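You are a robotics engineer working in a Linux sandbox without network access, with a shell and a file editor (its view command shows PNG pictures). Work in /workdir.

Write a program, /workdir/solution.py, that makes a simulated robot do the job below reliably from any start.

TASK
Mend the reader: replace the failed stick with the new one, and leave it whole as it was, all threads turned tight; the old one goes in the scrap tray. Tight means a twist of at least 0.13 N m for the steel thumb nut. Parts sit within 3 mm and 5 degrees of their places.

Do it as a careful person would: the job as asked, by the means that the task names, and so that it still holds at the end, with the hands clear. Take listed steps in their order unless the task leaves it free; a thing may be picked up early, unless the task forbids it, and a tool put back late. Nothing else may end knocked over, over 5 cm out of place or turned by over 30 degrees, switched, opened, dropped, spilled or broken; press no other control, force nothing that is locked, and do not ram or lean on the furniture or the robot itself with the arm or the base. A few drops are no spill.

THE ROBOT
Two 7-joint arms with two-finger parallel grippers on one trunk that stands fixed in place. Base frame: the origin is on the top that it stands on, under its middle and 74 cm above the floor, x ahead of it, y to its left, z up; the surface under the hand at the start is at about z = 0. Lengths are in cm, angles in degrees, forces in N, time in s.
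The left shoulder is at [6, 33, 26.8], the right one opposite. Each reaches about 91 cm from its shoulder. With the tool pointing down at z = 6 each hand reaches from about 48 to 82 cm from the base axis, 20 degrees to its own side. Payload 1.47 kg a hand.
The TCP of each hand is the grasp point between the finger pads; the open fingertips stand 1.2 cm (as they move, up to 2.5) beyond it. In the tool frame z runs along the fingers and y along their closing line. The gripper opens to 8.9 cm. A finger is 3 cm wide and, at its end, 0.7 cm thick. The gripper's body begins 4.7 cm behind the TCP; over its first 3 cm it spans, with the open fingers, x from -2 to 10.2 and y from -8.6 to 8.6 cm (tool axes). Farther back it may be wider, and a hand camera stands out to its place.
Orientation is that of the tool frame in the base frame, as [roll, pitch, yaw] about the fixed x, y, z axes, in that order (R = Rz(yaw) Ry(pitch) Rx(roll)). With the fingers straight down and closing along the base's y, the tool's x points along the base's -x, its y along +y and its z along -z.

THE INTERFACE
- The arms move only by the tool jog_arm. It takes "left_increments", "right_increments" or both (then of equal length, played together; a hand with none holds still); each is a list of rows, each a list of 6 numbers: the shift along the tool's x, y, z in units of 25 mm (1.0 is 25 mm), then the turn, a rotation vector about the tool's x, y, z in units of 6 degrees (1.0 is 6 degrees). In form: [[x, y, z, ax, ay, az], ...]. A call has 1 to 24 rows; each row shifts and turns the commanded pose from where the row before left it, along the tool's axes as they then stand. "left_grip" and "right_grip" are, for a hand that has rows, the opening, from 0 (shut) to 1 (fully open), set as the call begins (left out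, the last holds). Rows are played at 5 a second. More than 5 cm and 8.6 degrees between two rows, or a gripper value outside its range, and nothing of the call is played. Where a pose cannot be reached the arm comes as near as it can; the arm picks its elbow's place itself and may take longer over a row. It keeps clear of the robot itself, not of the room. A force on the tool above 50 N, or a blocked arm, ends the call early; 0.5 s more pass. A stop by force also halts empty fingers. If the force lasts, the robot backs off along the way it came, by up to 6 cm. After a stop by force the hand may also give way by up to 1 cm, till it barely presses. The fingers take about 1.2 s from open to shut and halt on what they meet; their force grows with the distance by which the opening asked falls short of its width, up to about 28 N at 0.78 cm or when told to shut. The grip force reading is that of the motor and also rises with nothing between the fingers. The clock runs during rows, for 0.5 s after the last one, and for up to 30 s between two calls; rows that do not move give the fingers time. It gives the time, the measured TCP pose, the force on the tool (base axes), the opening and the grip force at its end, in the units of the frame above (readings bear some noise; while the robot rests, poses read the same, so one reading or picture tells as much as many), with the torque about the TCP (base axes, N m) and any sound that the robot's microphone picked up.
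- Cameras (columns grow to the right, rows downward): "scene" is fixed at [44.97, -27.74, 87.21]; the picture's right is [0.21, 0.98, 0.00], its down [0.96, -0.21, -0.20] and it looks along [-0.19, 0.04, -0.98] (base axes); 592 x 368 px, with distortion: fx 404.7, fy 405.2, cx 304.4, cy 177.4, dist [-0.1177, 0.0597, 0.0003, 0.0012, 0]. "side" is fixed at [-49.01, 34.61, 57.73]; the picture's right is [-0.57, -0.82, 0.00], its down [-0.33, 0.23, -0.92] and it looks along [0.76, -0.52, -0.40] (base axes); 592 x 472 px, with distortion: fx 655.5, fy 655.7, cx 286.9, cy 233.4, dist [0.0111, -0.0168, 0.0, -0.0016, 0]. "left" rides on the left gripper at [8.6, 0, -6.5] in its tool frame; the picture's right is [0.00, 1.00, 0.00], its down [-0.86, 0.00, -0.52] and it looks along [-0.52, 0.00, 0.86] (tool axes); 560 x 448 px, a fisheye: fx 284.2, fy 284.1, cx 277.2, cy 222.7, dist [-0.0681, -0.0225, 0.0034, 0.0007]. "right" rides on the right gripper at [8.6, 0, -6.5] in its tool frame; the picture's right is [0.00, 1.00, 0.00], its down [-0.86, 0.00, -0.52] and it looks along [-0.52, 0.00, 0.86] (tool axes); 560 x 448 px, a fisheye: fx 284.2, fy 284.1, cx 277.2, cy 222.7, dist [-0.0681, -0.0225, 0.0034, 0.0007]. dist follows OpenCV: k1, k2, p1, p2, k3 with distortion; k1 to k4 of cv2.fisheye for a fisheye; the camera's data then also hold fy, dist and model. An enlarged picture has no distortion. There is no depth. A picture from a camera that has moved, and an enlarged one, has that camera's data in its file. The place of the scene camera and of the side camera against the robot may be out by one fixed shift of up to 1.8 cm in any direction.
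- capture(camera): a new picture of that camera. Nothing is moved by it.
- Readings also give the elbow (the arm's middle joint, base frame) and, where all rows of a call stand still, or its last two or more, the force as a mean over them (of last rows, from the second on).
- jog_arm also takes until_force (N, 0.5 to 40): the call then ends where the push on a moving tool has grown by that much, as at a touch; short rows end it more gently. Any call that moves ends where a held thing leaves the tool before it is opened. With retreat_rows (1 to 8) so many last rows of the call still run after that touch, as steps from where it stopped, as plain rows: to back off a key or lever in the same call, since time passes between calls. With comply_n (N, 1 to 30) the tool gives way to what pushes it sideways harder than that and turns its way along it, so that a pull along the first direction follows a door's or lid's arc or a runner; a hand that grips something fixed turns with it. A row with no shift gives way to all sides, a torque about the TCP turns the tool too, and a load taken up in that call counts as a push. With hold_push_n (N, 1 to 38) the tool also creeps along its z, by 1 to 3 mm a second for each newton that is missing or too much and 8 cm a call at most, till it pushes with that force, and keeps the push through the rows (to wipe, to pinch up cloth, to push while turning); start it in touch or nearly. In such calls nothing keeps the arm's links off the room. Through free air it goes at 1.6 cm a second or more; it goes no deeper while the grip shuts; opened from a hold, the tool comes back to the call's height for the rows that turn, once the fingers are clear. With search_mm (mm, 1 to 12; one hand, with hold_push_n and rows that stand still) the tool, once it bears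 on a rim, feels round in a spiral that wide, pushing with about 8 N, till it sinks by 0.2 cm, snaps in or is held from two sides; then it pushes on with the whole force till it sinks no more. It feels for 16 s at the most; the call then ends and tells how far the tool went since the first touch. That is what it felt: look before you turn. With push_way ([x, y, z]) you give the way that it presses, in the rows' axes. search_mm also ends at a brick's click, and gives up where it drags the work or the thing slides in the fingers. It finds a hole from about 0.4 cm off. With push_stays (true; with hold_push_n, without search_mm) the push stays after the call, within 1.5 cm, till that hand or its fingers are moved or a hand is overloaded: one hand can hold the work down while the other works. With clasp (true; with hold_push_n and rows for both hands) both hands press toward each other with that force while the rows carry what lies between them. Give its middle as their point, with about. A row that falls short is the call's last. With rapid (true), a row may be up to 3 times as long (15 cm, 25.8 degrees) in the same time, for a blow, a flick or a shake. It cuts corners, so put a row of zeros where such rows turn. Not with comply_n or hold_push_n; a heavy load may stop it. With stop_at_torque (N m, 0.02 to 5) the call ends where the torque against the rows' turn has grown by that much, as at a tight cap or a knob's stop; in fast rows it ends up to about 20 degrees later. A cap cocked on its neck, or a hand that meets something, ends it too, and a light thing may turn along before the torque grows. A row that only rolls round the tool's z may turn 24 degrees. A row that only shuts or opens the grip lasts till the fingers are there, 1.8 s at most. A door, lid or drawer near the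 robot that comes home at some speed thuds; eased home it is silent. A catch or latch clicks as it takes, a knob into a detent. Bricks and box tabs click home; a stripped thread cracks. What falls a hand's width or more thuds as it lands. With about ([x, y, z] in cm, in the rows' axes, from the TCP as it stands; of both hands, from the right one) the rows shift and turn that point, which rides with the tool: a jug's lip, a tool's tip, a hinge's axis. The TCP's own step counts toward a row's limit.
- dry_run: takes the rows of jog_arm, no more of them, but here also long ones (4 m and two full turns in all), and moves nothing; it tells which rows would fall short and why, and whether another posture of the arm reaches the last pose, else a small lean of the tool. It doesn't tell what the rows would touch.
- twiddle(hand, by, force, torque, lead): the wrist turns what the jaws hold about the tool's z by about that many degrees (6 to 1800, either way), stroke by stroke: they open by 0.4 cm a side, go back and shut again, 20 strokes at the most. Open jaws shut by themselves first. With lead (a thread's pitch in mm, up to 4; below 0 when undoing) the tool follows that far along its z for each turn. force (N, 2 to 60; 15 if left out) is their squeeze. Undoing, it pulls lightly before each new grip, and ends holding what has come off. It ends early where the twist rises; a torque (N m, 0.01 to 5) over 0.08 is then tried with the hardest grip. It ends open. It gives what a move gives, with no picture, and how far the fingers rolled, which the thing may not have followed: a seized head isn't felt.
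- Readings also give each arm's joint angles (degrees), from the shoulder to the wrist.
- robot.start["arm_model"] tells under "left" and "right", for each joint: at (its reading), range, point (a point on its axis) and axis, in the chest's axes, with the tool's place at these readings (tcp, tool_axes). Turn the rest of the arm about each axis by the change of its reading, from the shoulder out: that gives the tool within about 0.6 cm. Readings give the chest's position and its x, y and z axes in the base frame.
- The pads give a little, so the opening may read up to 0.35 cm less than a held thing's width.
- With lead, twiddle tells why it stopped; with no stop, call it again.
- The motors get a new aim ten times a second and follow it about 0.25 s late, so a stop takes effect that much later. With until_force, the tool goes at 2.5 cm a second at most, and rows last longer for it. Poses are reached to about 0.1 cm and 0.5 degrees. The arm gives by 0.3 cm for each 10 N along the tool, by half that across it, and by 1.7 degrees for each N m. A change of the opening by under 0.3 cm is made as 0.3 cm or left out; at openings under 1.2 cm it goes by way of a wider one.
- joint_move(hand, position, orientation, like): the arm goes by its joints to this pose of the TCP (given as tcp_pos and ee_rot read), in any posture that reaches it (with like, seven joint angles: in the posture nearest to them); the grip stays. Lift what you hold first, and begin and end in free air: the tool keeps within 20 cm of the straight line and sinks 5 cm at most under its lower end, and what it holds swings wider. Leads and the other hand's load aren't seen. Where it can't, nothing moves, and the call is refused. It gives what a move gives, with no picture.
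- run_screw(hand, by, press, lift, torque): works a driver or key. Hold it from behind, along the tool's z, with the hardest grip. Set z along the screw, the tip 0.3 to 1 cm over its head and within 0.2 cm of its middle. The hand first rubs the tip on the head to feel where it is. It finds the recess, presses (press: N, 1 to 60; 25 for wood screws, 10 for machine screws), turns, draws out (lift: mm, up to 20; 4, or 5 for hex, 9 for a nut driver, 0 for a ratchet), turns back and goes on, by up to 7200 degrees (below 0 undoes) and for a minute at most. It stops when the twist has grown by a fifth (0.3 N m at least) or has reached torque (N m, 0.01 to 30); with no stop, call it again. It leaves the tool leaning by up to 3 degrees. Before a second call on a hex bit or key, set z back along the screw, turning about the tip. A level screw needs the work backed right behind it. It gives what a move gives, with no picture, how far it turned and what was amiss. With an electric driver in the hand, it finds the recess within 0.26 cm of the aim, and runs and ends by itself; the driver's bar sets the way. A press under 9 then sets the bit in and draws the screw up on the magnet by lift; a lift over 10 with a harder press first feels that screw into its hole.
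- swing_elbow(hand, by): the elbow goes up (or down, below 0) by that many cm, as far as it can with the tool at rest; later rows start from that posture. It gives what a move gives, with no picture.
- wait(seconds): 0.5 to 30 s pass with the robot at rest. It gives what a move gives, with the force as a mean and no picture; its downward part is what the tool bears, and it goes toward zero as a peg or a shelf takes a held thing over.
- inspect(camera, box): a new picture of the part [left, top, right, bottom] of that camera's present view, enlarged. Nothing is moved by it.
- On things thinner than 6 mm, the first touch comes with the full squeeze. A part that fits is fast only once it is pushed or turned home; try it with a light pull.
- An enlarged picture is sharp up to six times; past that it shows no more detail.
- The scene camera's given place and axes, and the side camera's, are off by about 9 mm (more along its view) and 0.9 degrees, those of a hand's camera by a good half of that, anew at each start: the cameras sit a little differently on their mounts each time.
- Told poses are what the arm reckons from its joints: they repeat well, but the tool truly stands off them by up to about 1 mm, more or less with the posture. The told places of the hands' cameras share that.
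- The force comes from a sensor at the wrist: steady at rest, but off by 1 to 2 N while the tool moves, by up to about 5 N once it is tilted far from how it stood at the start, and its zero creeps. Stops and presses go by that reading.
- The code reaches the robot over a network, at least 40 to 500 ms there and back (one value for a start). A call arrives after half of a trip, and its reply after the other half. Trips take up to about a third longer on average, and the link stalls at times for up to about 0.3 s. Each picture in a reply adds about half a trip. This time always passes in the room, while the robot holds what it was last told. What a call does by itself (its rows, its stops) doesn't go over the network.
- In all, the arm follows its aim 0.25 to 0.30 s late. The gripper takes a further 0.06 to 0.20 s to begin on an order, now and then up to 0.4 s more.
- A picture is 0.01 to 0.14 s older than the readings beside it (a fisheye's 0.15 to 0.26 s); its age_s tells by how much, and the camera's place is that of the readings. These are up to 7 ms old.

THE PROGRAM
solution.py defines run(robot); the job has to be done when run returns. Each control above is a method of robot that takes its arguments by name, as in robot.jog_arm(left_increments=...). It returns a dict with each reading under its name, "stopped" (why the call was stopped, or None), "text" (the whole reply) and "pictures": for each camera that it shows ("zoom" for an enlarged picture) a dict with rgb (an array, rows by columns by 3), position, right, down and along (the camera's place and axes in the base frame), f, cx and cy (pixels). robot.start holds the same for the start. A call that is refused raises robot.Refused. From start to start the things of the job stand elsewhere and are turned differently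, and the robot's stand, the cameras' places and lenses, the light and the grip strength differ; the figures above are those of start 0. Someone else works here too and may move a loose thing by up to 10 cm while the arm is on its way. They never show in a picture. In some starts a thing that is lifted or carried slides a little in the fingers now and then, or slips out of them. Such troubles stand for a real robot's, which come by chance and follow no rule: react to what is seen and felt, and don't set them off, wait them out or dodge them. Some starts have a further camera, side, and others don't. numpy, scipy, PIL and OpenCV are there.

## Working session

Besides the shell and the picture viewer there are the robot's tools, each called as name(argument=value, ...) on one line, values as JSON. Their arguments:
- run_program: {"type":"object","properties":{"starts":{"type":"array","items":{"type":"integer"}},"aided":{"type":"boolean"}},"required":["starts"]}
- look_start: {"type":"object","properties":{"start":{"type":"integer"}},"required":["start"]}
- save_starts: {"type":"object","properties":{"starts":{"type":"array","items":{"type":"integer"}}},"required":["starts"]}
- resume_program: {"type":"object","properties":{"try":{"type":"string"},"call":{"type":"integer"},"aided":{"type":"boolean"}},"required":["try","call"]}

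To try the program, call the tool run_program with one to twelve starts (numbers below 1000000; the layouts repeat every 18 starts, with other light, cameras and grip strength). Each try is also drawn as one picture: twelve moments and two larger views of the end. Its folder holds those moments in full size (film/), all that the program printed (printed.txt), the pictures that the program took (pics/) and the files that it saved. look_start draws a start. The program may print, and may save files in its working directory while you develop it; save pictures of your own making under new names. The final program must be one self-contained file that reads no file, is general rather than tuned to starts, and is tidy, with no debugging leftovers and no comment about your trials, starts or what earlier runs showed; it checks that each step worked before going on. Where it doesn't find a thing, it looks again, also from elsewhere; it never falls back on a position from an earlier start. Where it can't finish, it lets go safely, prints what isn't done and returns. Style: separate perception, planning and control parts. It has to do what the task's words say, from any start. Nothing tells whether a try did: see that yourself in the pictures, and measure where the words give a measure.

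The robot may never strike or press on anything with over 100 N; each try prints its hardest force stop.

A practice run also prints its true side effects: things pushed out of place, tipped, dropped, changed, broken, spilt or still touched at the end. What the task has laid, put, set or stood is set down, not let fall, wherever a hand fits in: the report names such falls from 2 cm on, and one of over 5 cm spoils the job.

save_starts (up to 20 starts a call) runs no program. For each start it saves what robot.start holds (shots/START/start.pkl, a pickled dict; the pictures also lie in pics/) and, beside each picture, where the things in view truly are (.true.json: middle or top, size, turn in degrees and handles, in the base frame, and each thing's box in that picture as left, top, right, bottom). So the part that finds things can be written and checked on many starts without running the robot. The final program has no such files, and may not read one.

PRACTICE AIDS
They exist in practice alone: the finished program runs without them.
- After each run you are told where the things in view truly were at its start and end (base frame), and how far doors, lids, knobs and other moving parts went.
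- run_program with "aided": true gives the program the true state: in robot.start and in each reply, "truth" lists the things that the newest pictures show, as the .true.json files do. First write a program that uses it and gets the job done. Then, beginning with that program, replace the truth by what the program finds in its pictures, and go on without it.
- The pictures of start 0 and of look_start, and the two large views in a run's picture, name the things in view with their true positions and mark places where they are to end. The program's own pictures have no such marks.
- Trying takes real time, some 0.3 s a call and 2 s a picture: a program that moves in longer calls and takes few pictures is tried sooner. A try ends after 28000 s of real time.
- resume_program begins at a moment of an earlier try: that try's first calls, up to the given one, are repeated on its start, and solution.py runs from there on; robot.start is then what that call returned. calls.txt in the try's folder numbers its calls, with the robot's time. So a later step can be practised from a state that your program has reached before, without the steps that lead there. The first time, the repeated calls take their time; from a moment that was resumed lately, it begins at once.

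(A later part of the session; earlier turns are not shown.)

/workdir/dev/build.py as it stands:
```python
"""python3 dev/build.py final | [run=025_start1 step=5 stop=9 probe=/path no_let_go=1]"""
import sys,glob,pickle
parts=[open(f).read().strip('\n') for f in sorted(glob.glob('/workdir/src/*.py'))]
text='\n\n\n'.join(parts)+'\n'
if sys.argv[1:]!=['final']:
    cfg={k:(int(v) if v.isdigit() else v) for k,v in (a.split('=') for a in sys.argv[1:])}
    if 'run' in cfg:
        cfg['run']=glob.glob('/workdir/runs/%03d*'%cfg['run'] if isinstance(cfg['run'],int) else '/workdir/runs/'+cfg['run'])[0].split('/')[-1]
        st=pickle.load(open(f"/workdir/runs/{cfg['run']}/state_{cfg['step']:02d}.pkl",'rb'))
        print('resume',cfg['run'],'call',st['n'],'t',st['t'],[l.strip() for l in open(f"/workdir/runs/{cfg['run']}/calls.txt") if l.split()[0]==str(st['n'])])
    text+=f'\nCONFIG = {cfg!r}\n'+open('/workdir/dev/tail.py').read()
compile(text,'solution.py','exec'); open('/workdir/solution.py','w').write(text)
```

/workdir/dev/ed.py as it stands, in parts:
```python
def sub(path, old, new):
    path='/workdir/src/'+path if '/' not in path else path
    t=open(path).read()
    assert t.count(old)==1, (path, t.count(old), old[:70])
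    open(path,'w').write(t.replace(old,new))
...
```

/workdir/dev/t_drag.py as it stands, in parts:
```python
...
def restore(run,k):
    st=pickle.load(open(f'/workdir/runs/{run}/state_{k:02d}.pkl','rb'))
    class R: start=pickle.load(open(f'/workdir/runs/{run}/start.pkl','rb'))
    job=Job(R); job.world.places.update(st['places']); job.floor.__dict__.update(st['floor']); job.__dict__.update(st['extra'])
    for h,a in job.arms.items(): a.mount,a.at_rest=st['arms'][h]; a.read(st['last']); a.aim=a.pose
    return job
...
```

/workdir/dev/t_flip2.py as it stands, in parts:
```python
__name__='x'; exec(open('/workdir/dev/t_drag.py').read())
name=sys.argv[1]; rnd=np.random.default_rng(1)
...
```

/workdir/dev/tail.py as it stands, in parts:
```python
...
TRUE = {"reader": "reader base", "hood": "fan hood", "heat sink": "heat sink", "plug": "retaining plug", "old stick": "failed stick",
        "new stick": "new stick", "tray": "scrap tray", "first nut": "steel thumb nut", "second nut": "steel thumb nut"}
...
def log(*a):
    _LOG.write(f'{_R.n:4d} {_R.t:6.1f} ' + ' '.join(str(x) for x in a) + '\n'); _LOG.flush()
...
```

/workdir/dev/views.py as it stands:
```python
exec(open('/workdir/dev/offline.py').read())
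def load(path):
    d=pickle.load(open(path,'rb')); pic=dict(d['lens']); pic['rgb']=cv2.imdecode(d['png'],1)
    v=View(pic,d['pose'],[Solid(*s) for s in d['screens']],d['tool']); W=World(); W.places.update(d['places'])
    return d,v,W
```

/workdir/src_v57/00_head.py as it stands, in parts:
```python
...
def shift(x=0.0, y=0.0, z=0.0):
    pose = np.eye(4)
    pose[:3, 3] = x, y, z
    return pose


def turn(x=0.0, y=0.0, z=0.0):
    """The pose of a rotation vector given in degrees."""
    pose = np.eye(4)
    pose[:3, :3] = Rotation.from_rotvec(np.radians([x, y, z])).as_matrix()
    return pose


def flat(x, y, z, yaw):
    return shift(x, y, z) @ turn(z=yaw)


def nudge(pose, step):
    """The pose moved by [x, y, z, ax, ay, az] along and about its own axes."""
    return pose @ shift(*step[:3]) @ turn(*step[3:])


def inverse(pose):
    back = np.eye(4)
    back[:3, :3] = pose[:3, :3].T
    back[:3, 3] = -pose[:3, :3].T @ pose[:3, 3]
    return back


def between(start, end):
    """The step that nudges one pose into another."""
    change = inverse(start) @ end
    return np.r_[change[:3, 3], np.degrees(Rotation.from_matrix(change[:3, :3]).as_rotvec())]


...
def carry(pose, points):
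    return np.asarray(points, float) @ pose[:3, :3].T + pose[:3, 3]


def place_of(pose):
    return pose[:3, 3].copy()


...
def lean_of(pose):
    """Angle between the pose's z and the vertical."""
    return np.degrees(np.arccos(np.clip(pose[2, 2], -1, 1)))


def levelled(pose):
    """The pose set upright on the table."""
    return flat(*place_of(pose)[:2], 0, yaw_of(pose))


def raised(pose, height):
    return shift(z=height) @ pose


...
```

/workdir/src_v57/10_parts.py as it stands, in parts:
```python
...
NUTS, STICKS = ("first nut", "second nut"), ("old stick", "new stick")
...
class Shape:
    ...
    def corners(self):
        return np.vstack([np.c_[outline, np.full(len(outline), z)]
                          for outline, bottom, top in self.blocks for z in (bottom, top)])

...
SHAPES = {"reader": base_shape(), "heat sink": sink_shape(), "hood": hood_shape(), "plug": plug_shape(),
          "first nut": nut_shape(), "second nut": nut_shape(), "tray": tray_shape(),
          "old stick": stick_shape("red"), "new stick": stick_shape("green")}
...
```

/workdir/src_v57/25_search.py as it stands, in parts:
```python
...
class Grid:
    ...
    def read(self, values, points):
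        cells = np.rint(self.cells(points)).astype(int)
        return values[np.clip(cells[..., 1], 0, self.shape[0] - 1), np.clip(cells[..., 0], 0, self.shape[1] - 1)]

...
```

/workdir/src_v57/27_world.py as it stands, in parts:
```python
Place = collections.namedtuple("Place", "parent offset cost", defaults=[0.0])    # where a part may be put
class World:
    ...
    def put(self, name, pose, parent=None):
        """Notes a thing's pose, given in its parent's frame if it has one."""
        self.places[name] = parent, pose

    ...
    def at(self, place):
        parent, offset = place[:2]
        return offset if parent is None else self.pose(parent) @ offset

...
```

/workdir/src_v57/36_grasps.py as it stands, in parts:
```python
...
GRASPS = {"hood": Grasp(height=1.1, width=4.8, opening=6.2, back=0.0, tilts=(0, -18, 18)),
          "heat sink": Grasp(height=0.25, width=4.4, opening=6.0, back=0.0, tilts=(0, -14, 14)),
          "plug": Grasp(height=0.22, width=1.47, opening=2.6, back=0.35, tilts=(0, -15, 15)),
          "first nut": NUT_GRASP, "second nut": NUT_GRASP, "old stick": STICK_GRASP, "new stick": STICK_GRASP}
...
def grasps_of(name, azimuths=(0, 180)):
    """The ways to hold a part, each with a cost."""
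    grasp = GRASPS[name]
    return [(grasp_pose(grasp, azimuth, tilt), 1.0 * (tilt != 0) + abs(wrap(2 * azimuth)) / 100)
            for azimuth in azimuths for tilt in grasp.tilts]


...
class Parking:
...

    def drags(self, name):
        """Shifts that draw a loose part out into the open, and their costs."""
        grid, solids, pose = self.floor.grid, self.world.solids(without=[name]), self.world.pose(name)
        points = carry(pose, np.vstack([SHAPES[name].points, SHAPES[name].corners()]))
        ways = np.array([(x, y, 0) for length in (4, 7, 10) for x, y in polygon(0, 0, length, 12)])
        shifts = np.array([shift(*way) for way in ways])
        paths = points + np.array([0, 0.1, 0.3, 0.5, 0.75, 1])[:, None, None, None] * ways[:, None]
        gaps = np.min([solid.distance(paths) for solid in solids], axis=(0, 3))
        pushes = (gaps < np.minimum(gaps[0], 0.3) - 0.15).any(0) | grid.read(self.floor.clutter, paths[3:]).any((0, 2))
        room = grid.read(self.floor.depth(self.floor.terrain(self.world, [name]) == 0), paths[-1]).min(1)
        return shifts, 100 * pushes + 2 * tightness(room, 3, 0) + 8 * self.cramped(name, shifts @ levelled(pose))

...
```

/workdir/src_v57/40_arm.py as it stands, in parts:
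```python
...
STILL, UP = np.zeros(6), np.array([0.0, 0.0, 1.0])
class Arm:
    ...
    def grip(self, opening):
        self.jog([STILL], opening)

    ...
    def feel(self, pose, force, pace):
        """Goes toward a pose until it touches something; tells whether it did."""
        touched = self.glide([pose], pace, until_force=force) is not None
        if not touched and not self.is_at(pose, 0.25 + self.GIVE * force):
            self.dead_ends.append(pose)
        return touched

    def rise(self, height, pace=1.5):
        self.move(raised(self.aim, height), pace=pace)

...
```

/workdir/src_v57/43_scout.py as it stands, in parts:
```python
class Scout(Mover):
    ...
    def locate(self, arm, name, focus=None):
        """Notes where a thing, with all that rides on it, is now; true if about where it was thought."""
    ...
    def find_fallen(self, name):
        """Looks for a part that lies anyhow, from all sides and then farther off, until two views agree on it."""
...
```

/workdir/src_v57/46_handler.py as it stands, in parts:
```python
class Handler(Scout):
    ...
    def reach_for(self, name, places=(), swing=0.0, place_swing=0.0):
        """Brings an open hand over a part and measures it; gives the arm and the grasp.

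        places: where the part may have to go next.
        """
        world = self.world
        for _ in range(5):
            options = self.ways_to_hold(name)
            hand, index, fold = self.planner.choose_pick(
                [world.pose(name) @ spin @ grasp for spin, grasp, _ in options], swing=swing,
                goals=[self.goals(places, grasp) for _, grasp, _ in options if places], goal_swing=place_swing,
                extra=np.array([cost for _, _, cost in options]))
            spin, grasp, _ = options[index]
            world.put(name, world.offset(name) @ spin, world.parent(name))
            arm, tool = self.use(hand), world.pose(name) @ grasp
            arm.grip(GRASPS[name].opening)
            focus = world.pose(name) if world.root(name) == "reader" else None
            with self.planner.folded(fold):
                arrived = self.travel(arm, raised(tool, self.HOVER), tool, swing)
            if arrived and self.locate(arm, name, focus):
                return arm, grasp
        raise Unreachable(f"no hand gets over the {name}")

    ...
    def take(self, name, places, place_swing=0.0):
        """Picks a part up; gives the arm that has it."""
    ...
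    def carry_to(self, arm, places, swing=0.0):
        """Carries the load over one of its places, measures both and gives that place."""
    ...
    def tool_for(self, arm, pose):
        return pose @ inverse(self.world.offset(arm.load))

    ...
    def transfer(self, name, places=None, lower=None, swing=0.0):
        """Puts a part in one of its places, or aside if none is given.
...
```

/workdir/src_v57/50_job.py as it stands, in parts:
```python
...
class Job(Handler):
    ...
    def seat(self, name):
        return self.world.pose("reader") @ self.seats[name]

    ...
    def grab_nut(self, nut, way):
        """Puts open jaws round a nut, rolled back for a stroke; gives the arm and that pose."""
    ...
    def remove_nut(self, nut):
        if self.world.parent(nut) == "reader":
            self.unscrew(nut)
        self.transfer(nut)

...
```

```bash
cd /workdir && python3 - <<'EOF'
exec(open('/workdir/dev/ed.py').read())
sub('src/36_grasps.py', '''    def drags(self, name):
        """Shifts that draw a loose part out into the open, and their costs."""
''', '''    def in_tray(self, name):
        pose = inverse(self.world.pose("tray")) @ self.world.pose(name)
        return bool(np.all(np.abs(pose[:2, 3]) < SHAPES["tray"].corners().max(0)[:2]))

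    def drags(self, name):
        """Shifts that draw a loose part out into the open, or to the middle of the tray it is in, and their costs."""
''')
sub('src/36_grasps.py', '''        shifts = np.array([shift(*way) for way in ways])
''', '''        if self.in_tray(name):
            ways = (carry(self.world.pose("tray"), [(x, 0, 0) for x in (0, -1.2, 1.2)]) - place_of(pose)) * [1, 1, 0]
        shifts = np.array([shift(*way) for way in ways])
''')
sub('src/46_handler.py', '''            arm.grip(GRASPS[name].opening)
            self.find_fallen(name)
''', '''            arm.grip(GRASPS[name].opening)
            if self.parking.in_tray(name):      # which may have come along
                self.locate(arm, "tray")
            self.find_fallen(name)
''')
EOF
cat dev/ed.py; sed -n 1,60p src/00_head.py | grep -n "def carry" -A6; grep -n "def carry" -A5 src/*.py; cat dev/tail.py | sed -n 1,140p
```

```text
def sub(path, old, new):
    path='/workdir/src/'+path if '/' not in path else path
    t=open(path).read()
    assert t.count(old)==1, (path, t.count(old), old[:70])
    open(path,'w').write(t.replace(old,new))
def between(path, start, end, new):
    path='/workdir/src/'+path if '/' not in path else path
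    t=open(path).read()
    assert t.count(start)==1, (path, t.count(start), start[:70])
    a=t.index(start); b=len(t) if end is None else t.index(end,a+1)
    open(path,'w').write(t[:a]+new+t[b:])
src/00_head.py:81:def carry(pose, points):
src/00_head.py-82-    return np.asarray(points, float) @ pose[:3, :3].T + pose[:3, 3]
src/00_head.py-83-
src/00_head.py-84-
src/00_head.py-85-def place_of(pose):
src/00_head.py-86-    return pose[:3, 3].copy()
--
src/46_handler.py:115:    def carry_to(self, arm, places, swing=0.0):
src/46_handler.py-116-        """Carries the load over one of its places, measures both and gives that place."""
src/46_handler.py-117-        world, name = self.world, arm.load
src/46_handler.py-118-        for _ in range(5):
src/46_handler.py-119-            tools, costs = self.goals(places, inverse(world.offset(name)))
src/46_handler.py-120-            index = self.planner.choose_goal(arm.name, tools, costs, swing)


# ---------------------------------------------------------------- DEV TAIL (not in the final build)
import os, pickle, json, time, traceback
np.set_printoptions(precision=2, suppress=True, linewidth=200)
_LOG = None; _R = None; _print = print
TRUE = {"reader": "reader base", "hood": "fan hood", "heat sink": "heat sink", "plug": "retaining plug", "old stick": "failed stick",
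        "new stick": "new stick", "tray": "scrap tray", "first nut": "steel thumb nut", "second nut": "steel thumb nut"}
MIDDLE = {"reader": (0, 0, 1.95), "hood": (0, 0, 1.2), "heat sink": (0, 0, .85), "plug": (0, 0, .22), "old stick": (-.28, 0, .4),
          "new stick": (-.28, 0, .4), "tray": (0, 0, 1.1), "first nut": (0, 0, .55), "second nut": (0, 0, .55)}
def log(*a):
    _LOG.write(f'{_R.n:4d} {_R.t:6.1f} ' + ' '.join(str(x) for x in a) + '\n'); _LOG.flush()
def print(*a):
    _print(f'[{_R.n} {_R.t:.0f}s]', *a); log('PRINT', *a)
def vs_truth(name, pose):
    T = [t for t in (_R.truth or []) if t['name'] == TRUE[name] and 'centre' in t]
    if not T: return ''
    c = carry(pose, MIDDLE[name]); t = min(T, key=lambda t: np.linalg.norm(c - t['centre']))
    dy = wrap(2 * (yaw_of(pose) - t['yaw'] + 90 * ('stick' in name))) / 2
    return f"ERR {c - t['centre']} yaw {dy:.1f} tilt {t['tilt']}"
class Proxy:
    def __init__(s, robot):
        s.robot, s.Refused, s.n, s.t, s.truth, s.last = robot, robot.Refused, 0, robot.start['time_s'], robot.start.get('truth'), dict(robot.start)
        s.start = robot.start
    def __getattr__(s, name):
        def call(**k):
            s.n += 1
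            try: r = getattr(s.robot, name)(**k)
            except s.Refused as e:
                log('REFUSED', name, e); raise
            s.t = r.get('time_s', s.t); s.truth = r.get('truth') or s.truth
            s.last.update({a: b for a, b in r.items() if a not in ('pictures', 'truth')})
            hands = [h for h in HANDS if h + '_increments' in k or k.get('hand') == h]
            for h in hands:
                rows = np.array(k.get(h + '_increments', [[0] * 6])) * Arm.ROW_UNITS
                opts = {a: (round(b * 8.9, 2) if a.endswith('grip') else b) for a, b in k.items() if not a.endswith('increments') and a not in ('hand', 'position', 'orientation', 'like', 'push_way')}
                log(' ', name[:5], h[0], len(rows), rows.sum(0), *[f'{a.split("_")[-1]}={b}' for a, b in opts.items()], '->', r[h + '_tcp_pos'], r[h + '_ee_rot'], 'F', r[h + '_force'], 'T', r[h + '_wrist_torque'], 'w', r[h + '_grip_width'],
                    ('q ' + str(np.round(r[h + '_joint angles']).astype(int)) if np.abs(rows[:, :3]).sum() > 5 or name == 'joint_move' else ''), ('HEARD ' + str(r['heard'])) if r.get('heard') else '', ('STOP ' + r['stopped'][:110]) if r.get('stopped') else '')
            if not hands and name == 'wait': log('  wait', *[(r[h + '_force'], r[h + '_wrist_torque']) for h in HANDS], r.get('heard') or '')
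            elif not hands and r.get('heard'): log('  HEARD', r['heard'])
            return r
        return call
def overlay(view, shape, pose, tag, others=()):
    o = Outline(view, shape, pose, 3, others); im = np.ascontiguousarray(view.rgb[:, :, ::-1])
    if len(o.points):
        e, s = o.nearest_edges(np.zeros(len(o.points)), 1.5); tol = max(1., .03 * view.scale(place_of(pose)))
        for p, ee, ss in zip(o.pixels, e, s):
            cv2.circle(im, tuple(int(v) for v in p * 16), 18, (0, 255, 0) if abs(ee) < tol and ss > .35 else (0, 0, 255), -1, cv2.LINE_AA, 4)
    cv2.putText(im, f'{_R.n} {tag}', (3, 16), 0, .55, (0, 255, 255), 2)
    cv2.imwrite(f'o_{_R.n:04d}.jpg', im)
_views = {}
def _keep(view, **k):
    pickle.dump(dict(lens=view.lens, png=cv2.imencode('.png', view.rgb)[1], pose=view.pose, tool=view.tool, truth=_R.truth, places=dict(_JOB.world.places),
                     screens=[(s.normals, s.offsets) for s in view.screens if isinstance(s, Solid)], **k), open(f'v_{_R.n:04d}.pkl', 'wb'))
_view = Scout.view
def _v(self, arm, points=None):
    v = _views['last'] = _view(self, arm, points); return v
Scout.view = _v
_rate = Scout.rate
def _r(self, arm, name, guess, focus=None):
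    rating, pose = _rate(self, arm, name, guess, focus)
    log('RATE', name, arm and arm.name, f'{rating:.2f}', place_of(pose), f'yaw {yaw_of(pose):.1f}', 'moved', between(guess, pose), vs_truth(name, pose))
    overlay(_views['last'], self.world.shape(name), pose, f'{name} {rating:.2f}', self.world.solids(without=[name, *self.world.riders(name)]))
    _keep(_views['last'], kind='rate', name=name, guess=guess, result=pose)
    return Sighting(rating, pose)
Scout.rate = _r
_refit = Scout.refit
def _f(self, arm, name, *spans):
    _views['fits'] = []; before = self.world.pose(name); ok = _refit(self, arm, name, *spans); pose = self.world.pose(name)
    fit = min(_views['fits'], key=lambda f: apart(f.pose, pose)[0]) if ok else _views['fit']
    log('REFIT', name, 'on', self.world.parent(name), ok, f'rating {fit.found:.2f}', 'moved', between(before, fit.pose), vs_truth(name, fit.pose))
    overlay(_views['last'], SHAPES[name], fit.pose, f'refit {name} {fit.found:.2f}', self.world.solids(without=[name]))
    _keep(_views['last'], kind='refit', name=name, guess=before, result=fit.pose, spans=spans)
    return ok
Scout.refit = _f
_fit_fallen = fit_fallen
def fit_fallen(views, shape, guess, others, random):
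    t = time.process_time(); rating, pose = _fit_fallen(views, shape, guess, others, random); name = next(n for n, s in FALLEN_SHAPES.items() if s is shape)
    if rating > 0.4 or len(views) > 1: log('FALLEN', name, len(views), f'{rating:.2f}', place_of(pose), f'yaw {yaw_of(pose):.1f} lean {lean_of(pose):.1f}', vs_truth(name, pose))
    if _views.get('best', (0, 0))[0] != _R.n or rating > _views['best'][1]:
        _views['best'] = _R.n, rating
        overlay(views[-1], shape, pose, f'fallen {name} {rating:.2f}', others); _keep(views[-1], kind='fallen', name=name, guess=guess, result=pose)
    return Sighting(rating, pose)
_search_fallen = search_fallen
def search_fallen(view, name, middle, reach, height_at, count):
    r = _search_fallen(view, name, middle, reach, height_at, count)
    if count > 1:
        _keep(view, kind='search', name=name, middle=middle, reach=reach)
        log('SEARCH_FALLEN', name, middle, len(r), [(t['centre'], t['tilt']) for t in _R.truth or [] if t['name'] == TRUE[name] and 'centre' in t])
    return r
_jog = Arm.jog; _carries = collections.Counter(); _armed = {}
def _j(self, steps, opening=None, **options):
    if self.load and self.load in _armed and len(steps) > 5:
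        share = _armed.pop(self.load); k = max(2, int(share * len(steps))); _jog(self, steps[:k]); log('INJECT DROP', self.load, place_of(self.world.pose(self.load)))
        w = GRASPS[self.load].width
        for width in (w + 1.6, w + 1.6, w - 1):
            self.call('jog_arm', **{self.name + '_increments': [[0] * 6], self.name + '_grip': width / 8.9})
        self.track(self.aim, 'the held thing left the tool'); return 'left'
    return _jog(self, steps, opening, **options)
Arm.jog = _j
_carry_to = Handler.carry_to
def _c(self, arm, places, swing=0.0):
    _carries[arm.load] += 1
    for item in str(_CFG.get('drop', '')).split(','):
        f = item.split(':')
        if len(f) == 4 and os.getcwd().endswith('start' + f[0]) and f[1] == arm.load and int(f[2]) == _carries[arm.load]: _armed[arm.load] = float(f[3])
    return _carry_to(self, arm, places, swing)
Handler.carry_to = _c
_feel = Arm.feel; _lose = {'left': 1}
def _fl(self, pose, force, pace):
    r = _feel(self, pose, force, pace)
    if (force, pace) == (8, 0.2) and _lose['left'] and os.getcwd().split('start')[-1] in str(_CFG.get('lose', '')).split(','):
        _lose['left'] = 0; log('INJECT LOSS of the plug')
        for width in (3, 3, 0.47): self.call('jog_arm', **{self.name + '_increments': [[0] * 6], self.name + '_grip': width / 8.9})
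    return r
Arm.feel = _fl
_best_fit = best_fit
def best_fit(*a, **k):
    r = _best_fit(*a, **k); _views['fit'] = Fit(r[1], 0, r[0]); _views.setdefault('fits', []).append(_views['fit']); return r
_fit_mount = fit_mount
def fit_mount(views, shape, poses, mount):
    r = _fit_mount(views, shape, poses, mount)
    log('MOUNT', len(views), between(mount, r[0]), f'miss {r[2]:.2f}', place_of(r[1]), yaw_of(r[1]).round(2), vs_truth('reader', r[1])); return r
def _trace(cls, name, show=lambda a, r: ''):
    f = getattr(cls, name)
    def g(self, *a, **k):
        t = time.process_time()
        try: r = f(self, *a, **k)
        except Failure as e:
            log('FAIL in', name, e); raise
        log(name.upper(), show(a, r), f'cpu {time.process_time() - t:.1f}'); return r
    setattr(cls, name, g)
_trace(Planner, 'route', lambda a, r: (a[0], place_of(a[1]), f'top {max(p[2, 3] for p in r[0]):.1f} cost {r[1]:.1f}'))
_trace(Planner, 'approach', lambda a, r: (r[1].round(), f'{r[2]:.1f}'))
_trace(Planner, 'choose_visit', lambda a, r: r); _trace(Planner, 'choose_pair', lambda a, r: r)
for _n in ('come_down', 'close_on', 'set_down', 'thread_on', 'slide_on', 'confirm', 'move_part'): _trace(Handler, _n, lambda a, r: r)
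_trace(Job, 'start_nut', lambda a, r: (r, round(_JOB.height_over(*a), 2), [(t['centre'], t['tilt']) for t in _R.truth or [] if t['name'] == 'steel thumb nut']))
_trace(Handler, 'drag', lambda a, r: a)
for _n in ('loosen', 'run_down', 'join_in', 'press_plug', 'plug_holds'): _trace(Job, _n, lambda a, r: r)
_trace(Mover, 'travel', lambda a, r: r or 'BLOCKED')
```

```bash
cd /workdir && cat > dev/p_kick.py <<'EOF'
N = int(os.getcwd().split('start')[-1])
def truth(name): return [(t['centre'], t['tilt'], t['yaw']) for t in robot.truth if t['name'] == name and 'centre' in t]

def kick(job, robot, pairs):
    nut = 'second nut'; rnd = np.random.default_rng(N)
    R = lambda a: [0, 0, 0, 0, 0, a]
    arm, start = job.grab_nut(nut, -1); S = dict(mid=start @ turn(z=-23.5), arm=arm)
    def angle():
        arm = S['arm']; robot.capture(camera=arm.name)
        t = min([t for t in robot.truth if t['name'] == 'steel thumb nut'], key=lambda t: np.linalg.norm(np.array(t['centre']) - place_of(arm.pose)))
        r = [t for t in robot.truth if t['name'] in ('reader base', 'fan hood')][0]
        S['r'] = r['centre'][:2], r['yaw']
        return round((t['yaw'] - r['yaw'] + 90) % 180 - 90)
    def regrab():
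        S['arm'].grip(3.2); S['arm'].rise(job.HOVER)
        S['arm'], start = job.grab_nut(nut, -1); S['mid'] = start @ turn(z=-23.5)
    def goto(pose, opening):
        arm = S['arm']; d = between(arm.aim, pose); n = int(abs(d[5]) / 8) + 1
        rows, here = [], arm.aim
        for k in range(n):
            rows.append(between(here, pose) / (n - k)); here = nudge(here, rows[-1])
        arm.jog([STILL] + rows, opening)
    def jit(): return nudge(S['mid'] @ turn(z=23.5), rnd.normal(0, 1, 6) * [.05, .07, .04, .3, .3, .5])
    def strokes(way, kind, n):
        arm = S['arm']
        for _ in range(n):
            if kind in ('slow', 'fast'):
                goto(S['mid'] @ turn(z=-way * 23.5), 2.8); k = 12 if kind == 'slow' else 2
                arm.jog([STILL] + [R(way * 47 / k)] * k, 0.0)
            elif kind == 'wedge':
                away = np.sign((place_of(S['mid']) - place_of(job.world.pose('reader'))) @ S['mid'][:3, 0]); x = -1.2 * away
                goto(S['mid'] @ turn(z=-way * 10), 2.8); goto(S['mid'] @ turn(z=-way * 10) @ shift(x), 2.8)
                arm.jog([STILL] + [between(shift(x), turn(z=way * 6) @ shift(x))] * 7, 0.0)
            else:
                if abs(between(S['mid'], arm.aim)[5]) > 19: goto(S['mid'], 2.8)
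                goto(S['mid'] @ turn(z=-way * 17), kind)
                arm.jog([R(way * 17)] * 2, 0.0)
        t = arm.torque[2]; arm.grip(2.8); a = angle()
        if kind == 'wedge': regrab()
        return a, t
    def series(way, plan, done):
        out = []
        for kind, n in plan:
            a, t = strokes(way, kind, n); out.append(f'{kind}x{n}:{a}')
            if done(a): break
        _print('tighten' if way > 0 else 'undo', *out, S['r']); return a
    CURE = [('slow', 2), ('fast', 4), (3.4, 4), (4.3, 4), (4.7, 4), (4.3, 6), ('wedge', 1), ('wedge', 2)]
    def reset(a):
        for _ in range(4):
            if abs(a) <= 3: break
            turn_by = float(np.clip(a, -30, 30)); phase = (-a + 16 + turn_by / 2 + 15) % 30 - 15 - turn_by / 2
            goto(S['mid'] @ turn(z=float(np.clip(phase, -23, 23 - max(turn_by, 0)))), 2.8)
            k = int(abs(turn_by) / 8) + 1
            S['arm'].jog([STILL] + [R(turn_by / k)] * k, 1.1); S['arm'].grip(2.8); a = angle()
        return a
    hist = []; a = angle()
    for k in range(2 * pairs):
        kind = 'AB'[k % 2]; before = a; ws = []
        goto(jit(), 3.2)
        for i in range(4):
            S['arm'].jog([STILL] if kind == 'A' else [STILL] + [R(-3.9)] * 4 + [R(5.0)] * 2, 1.1); ws.append(S['arm'].opening)
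            goto(jit(), 3.2)
        a = angle(); hist.append(f'{kind}{before}>{a}')
        if a - before < -16:
            _print('KICK', kind, before, a, ws); a = series(-1, CURE, lambda a: a > 3)
            if a < -16: _print('stuck'); break
        a = reset(a)
    _print(*hist)
    plans = [[('fast', 4), (3.4, 4), (4.3, 4), (4.7, 4), (4.3, 6)], [(4.3, 4), (4.3, 4), (4.7, 4), (3.4, 4), ('fast', 4)]]
    series(1, plans[N % 2] + [('wedge', 2)] * 4, lambda a: a <= -38)
    series(-1, CURE, lambda a: a > 3)

def tray(job, robot, name, x, y, yaw):
    w = job.world
    if name in NUTS: job.remove_nut(name)
    places = [Place('tray', flat(x * s, y * t, 2.0, yaw + k)) for s in (1, -1) for t in (1, -1) for k in (0, 180)]
    arm = job.take(name, places); place = job.carry_to(arm, places)
    arm.feel(raised(job.tool_for(arm, w.at(place)), 0.5), 5, 0.4)
    w.put(name, levelled(w.pose(name))); arm.grip(3.2)
    log('PRINT', 'now righting')
    job.find_fallen(name); _print('dropped', place_of(inverse(w.pose('tray')) @ w.pose(name)), lean_of(w.pose(name)), truth('scrap tray'))
    job.transfer(name)
    _print('got out', place_of(w.pose(name)), truth(TRUE[name]), truth('scrap tray'))

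try:
    if N == 212: tray(job, robot, 'new stick', 0.8, 1.8, 0)
    elif N == 214: tray(job, robot, 'new stick', 0.5, 1.3, 8)
    elif N == 215: tray(job, robot, 'first nut', 4.7, 2.1, 0)
    else: kick(job, robot, 16)
except Failure as e: _print('FAILED', e)
except Exception: _print(traceback.format_exc()[-900:])
raise SystemExit
EOF
python3 dev/undefined.py; awk 'length>120' src/*.py; python3 dev/build.py probe=/workdir/dev/p_kick.py probe_step=1; python3 - <<'EOF'
# dry test of the probe's logic with a fake robot
import numpy as np, os, traceback
__name__='x'; exec(open('/workdir/dev/t_drag.py').read())
job=restore('056_start212',2)
class Fake:
    Refused=ValueError
    truth=[dict(name='steel thumb nut',centre=[32.7,9.8,3.5],yaw=0,tilt=0),dict(name='reader base',centre=[30,2,2],yaw=0,tilt=0)]
    def capture(s,camera): s.truth[0]['yaw']=np.random.choice([0,7,-30,-5])
robot=Fake()
arm=job.arms['right']
def jog(steps,opening=None,**k):
    steps=np.array(steps,float); assert len(steps)<=24
    for r in steps:
        pure=not np.any(r[:5]); assert np.linalg.norm(r[3:])<=(24 if pure else 8.6) and np.linalg.norm(r[:3])<5,r
    arm.aim=arm.pose=functools.reduce(nudge,steps,arm.aim)
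arm.jog=jog
def grab(nut,way):
    arm.aim=arm.pose=job.seat(nut)@grasps_of(nut)[0][0]@turn(z=-way*23.5); return arm,arm.pose
job.grab_nut=grab
_print=print; os.chdir('/workdir/runs/056_start249')
try: exec(open('/workdir/dev/p_kick.py').read().replace('kick(job, robot, 16)','kick(job, robot, 3)'))
except SystemExit: pass
EOF
```

```text
undefined {}
attrs set()
unused []
long lines []
KICK A -5 -30 [3.19, 3.19, 3.19, 3.19]
undo slowx2:0 fastx4:7 ([30, 2], 0)
KICK B 0 -30 [3.19, 3.19, 3.19, 3.19]
undo slowx2:-30 fastx4:0 3.4x4:-30 4.3x4:-5 4.7x4:0 4.3x6:-30 wedgex1:7 ([30, 2], 0)
A-5>-30 B0>0 A0>0 B0>-5 A0>0 B0>-30
tighten 4.3x4:7 4.3x4:0 4.7x4:-30 3.4x4:0 fastx4:7 wedgex2:-5 wedgex2:0 wedgex2:7 wedgex2:-5 ([30, 2], 0)
undo slowx2:-5 fastx4:0 3.4x4:-30 4.3x4:-5 4.7x4:-30 4.3x6:7 ([30, 2], 0)
```

```bash
cd /workdir && python3 - <<'EOF'
exec(open('/workdir/dev/ed.py').read())
p='/workdir/dev/p_kick.py'
sub(p,"return round((t['yaw'] - r['yaw'] + 90) % 180 - 90)","d = t['yaw'] - r['yaw']; S.setdefault('zero', 180 * round(d / 180))\n        return round((d - S['zero'] + 100) % 360 - 100)")
sub(p,"for _ in range(4):\n            if abs(a) <= 3","for _ in range(11):\n            if abs(a) <= 3")
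sub(p,"a = series(-1, CURE, lambda a: a > 3)\n            if","a = series(-1, CURE, lambda b, a=a: b > a + 12)\n            if")
sub(p,"""    series(1, plans[N % 2] + [('wedge', 2)] * 4, lambda a: a <= -38)
    series(-1, CURE, lambda a: a > 3)""","""    a = series(1, plans[N % 2] + [('wedge', 2)] * 4, lambda a: a <= -38)
    series(-1, CURE, lambda b: b > a + 12)""")
EOF
python3 dev/build.py probe=/workdir/dev/p_kick.py probe_step=1
```

```text
(no output)
```

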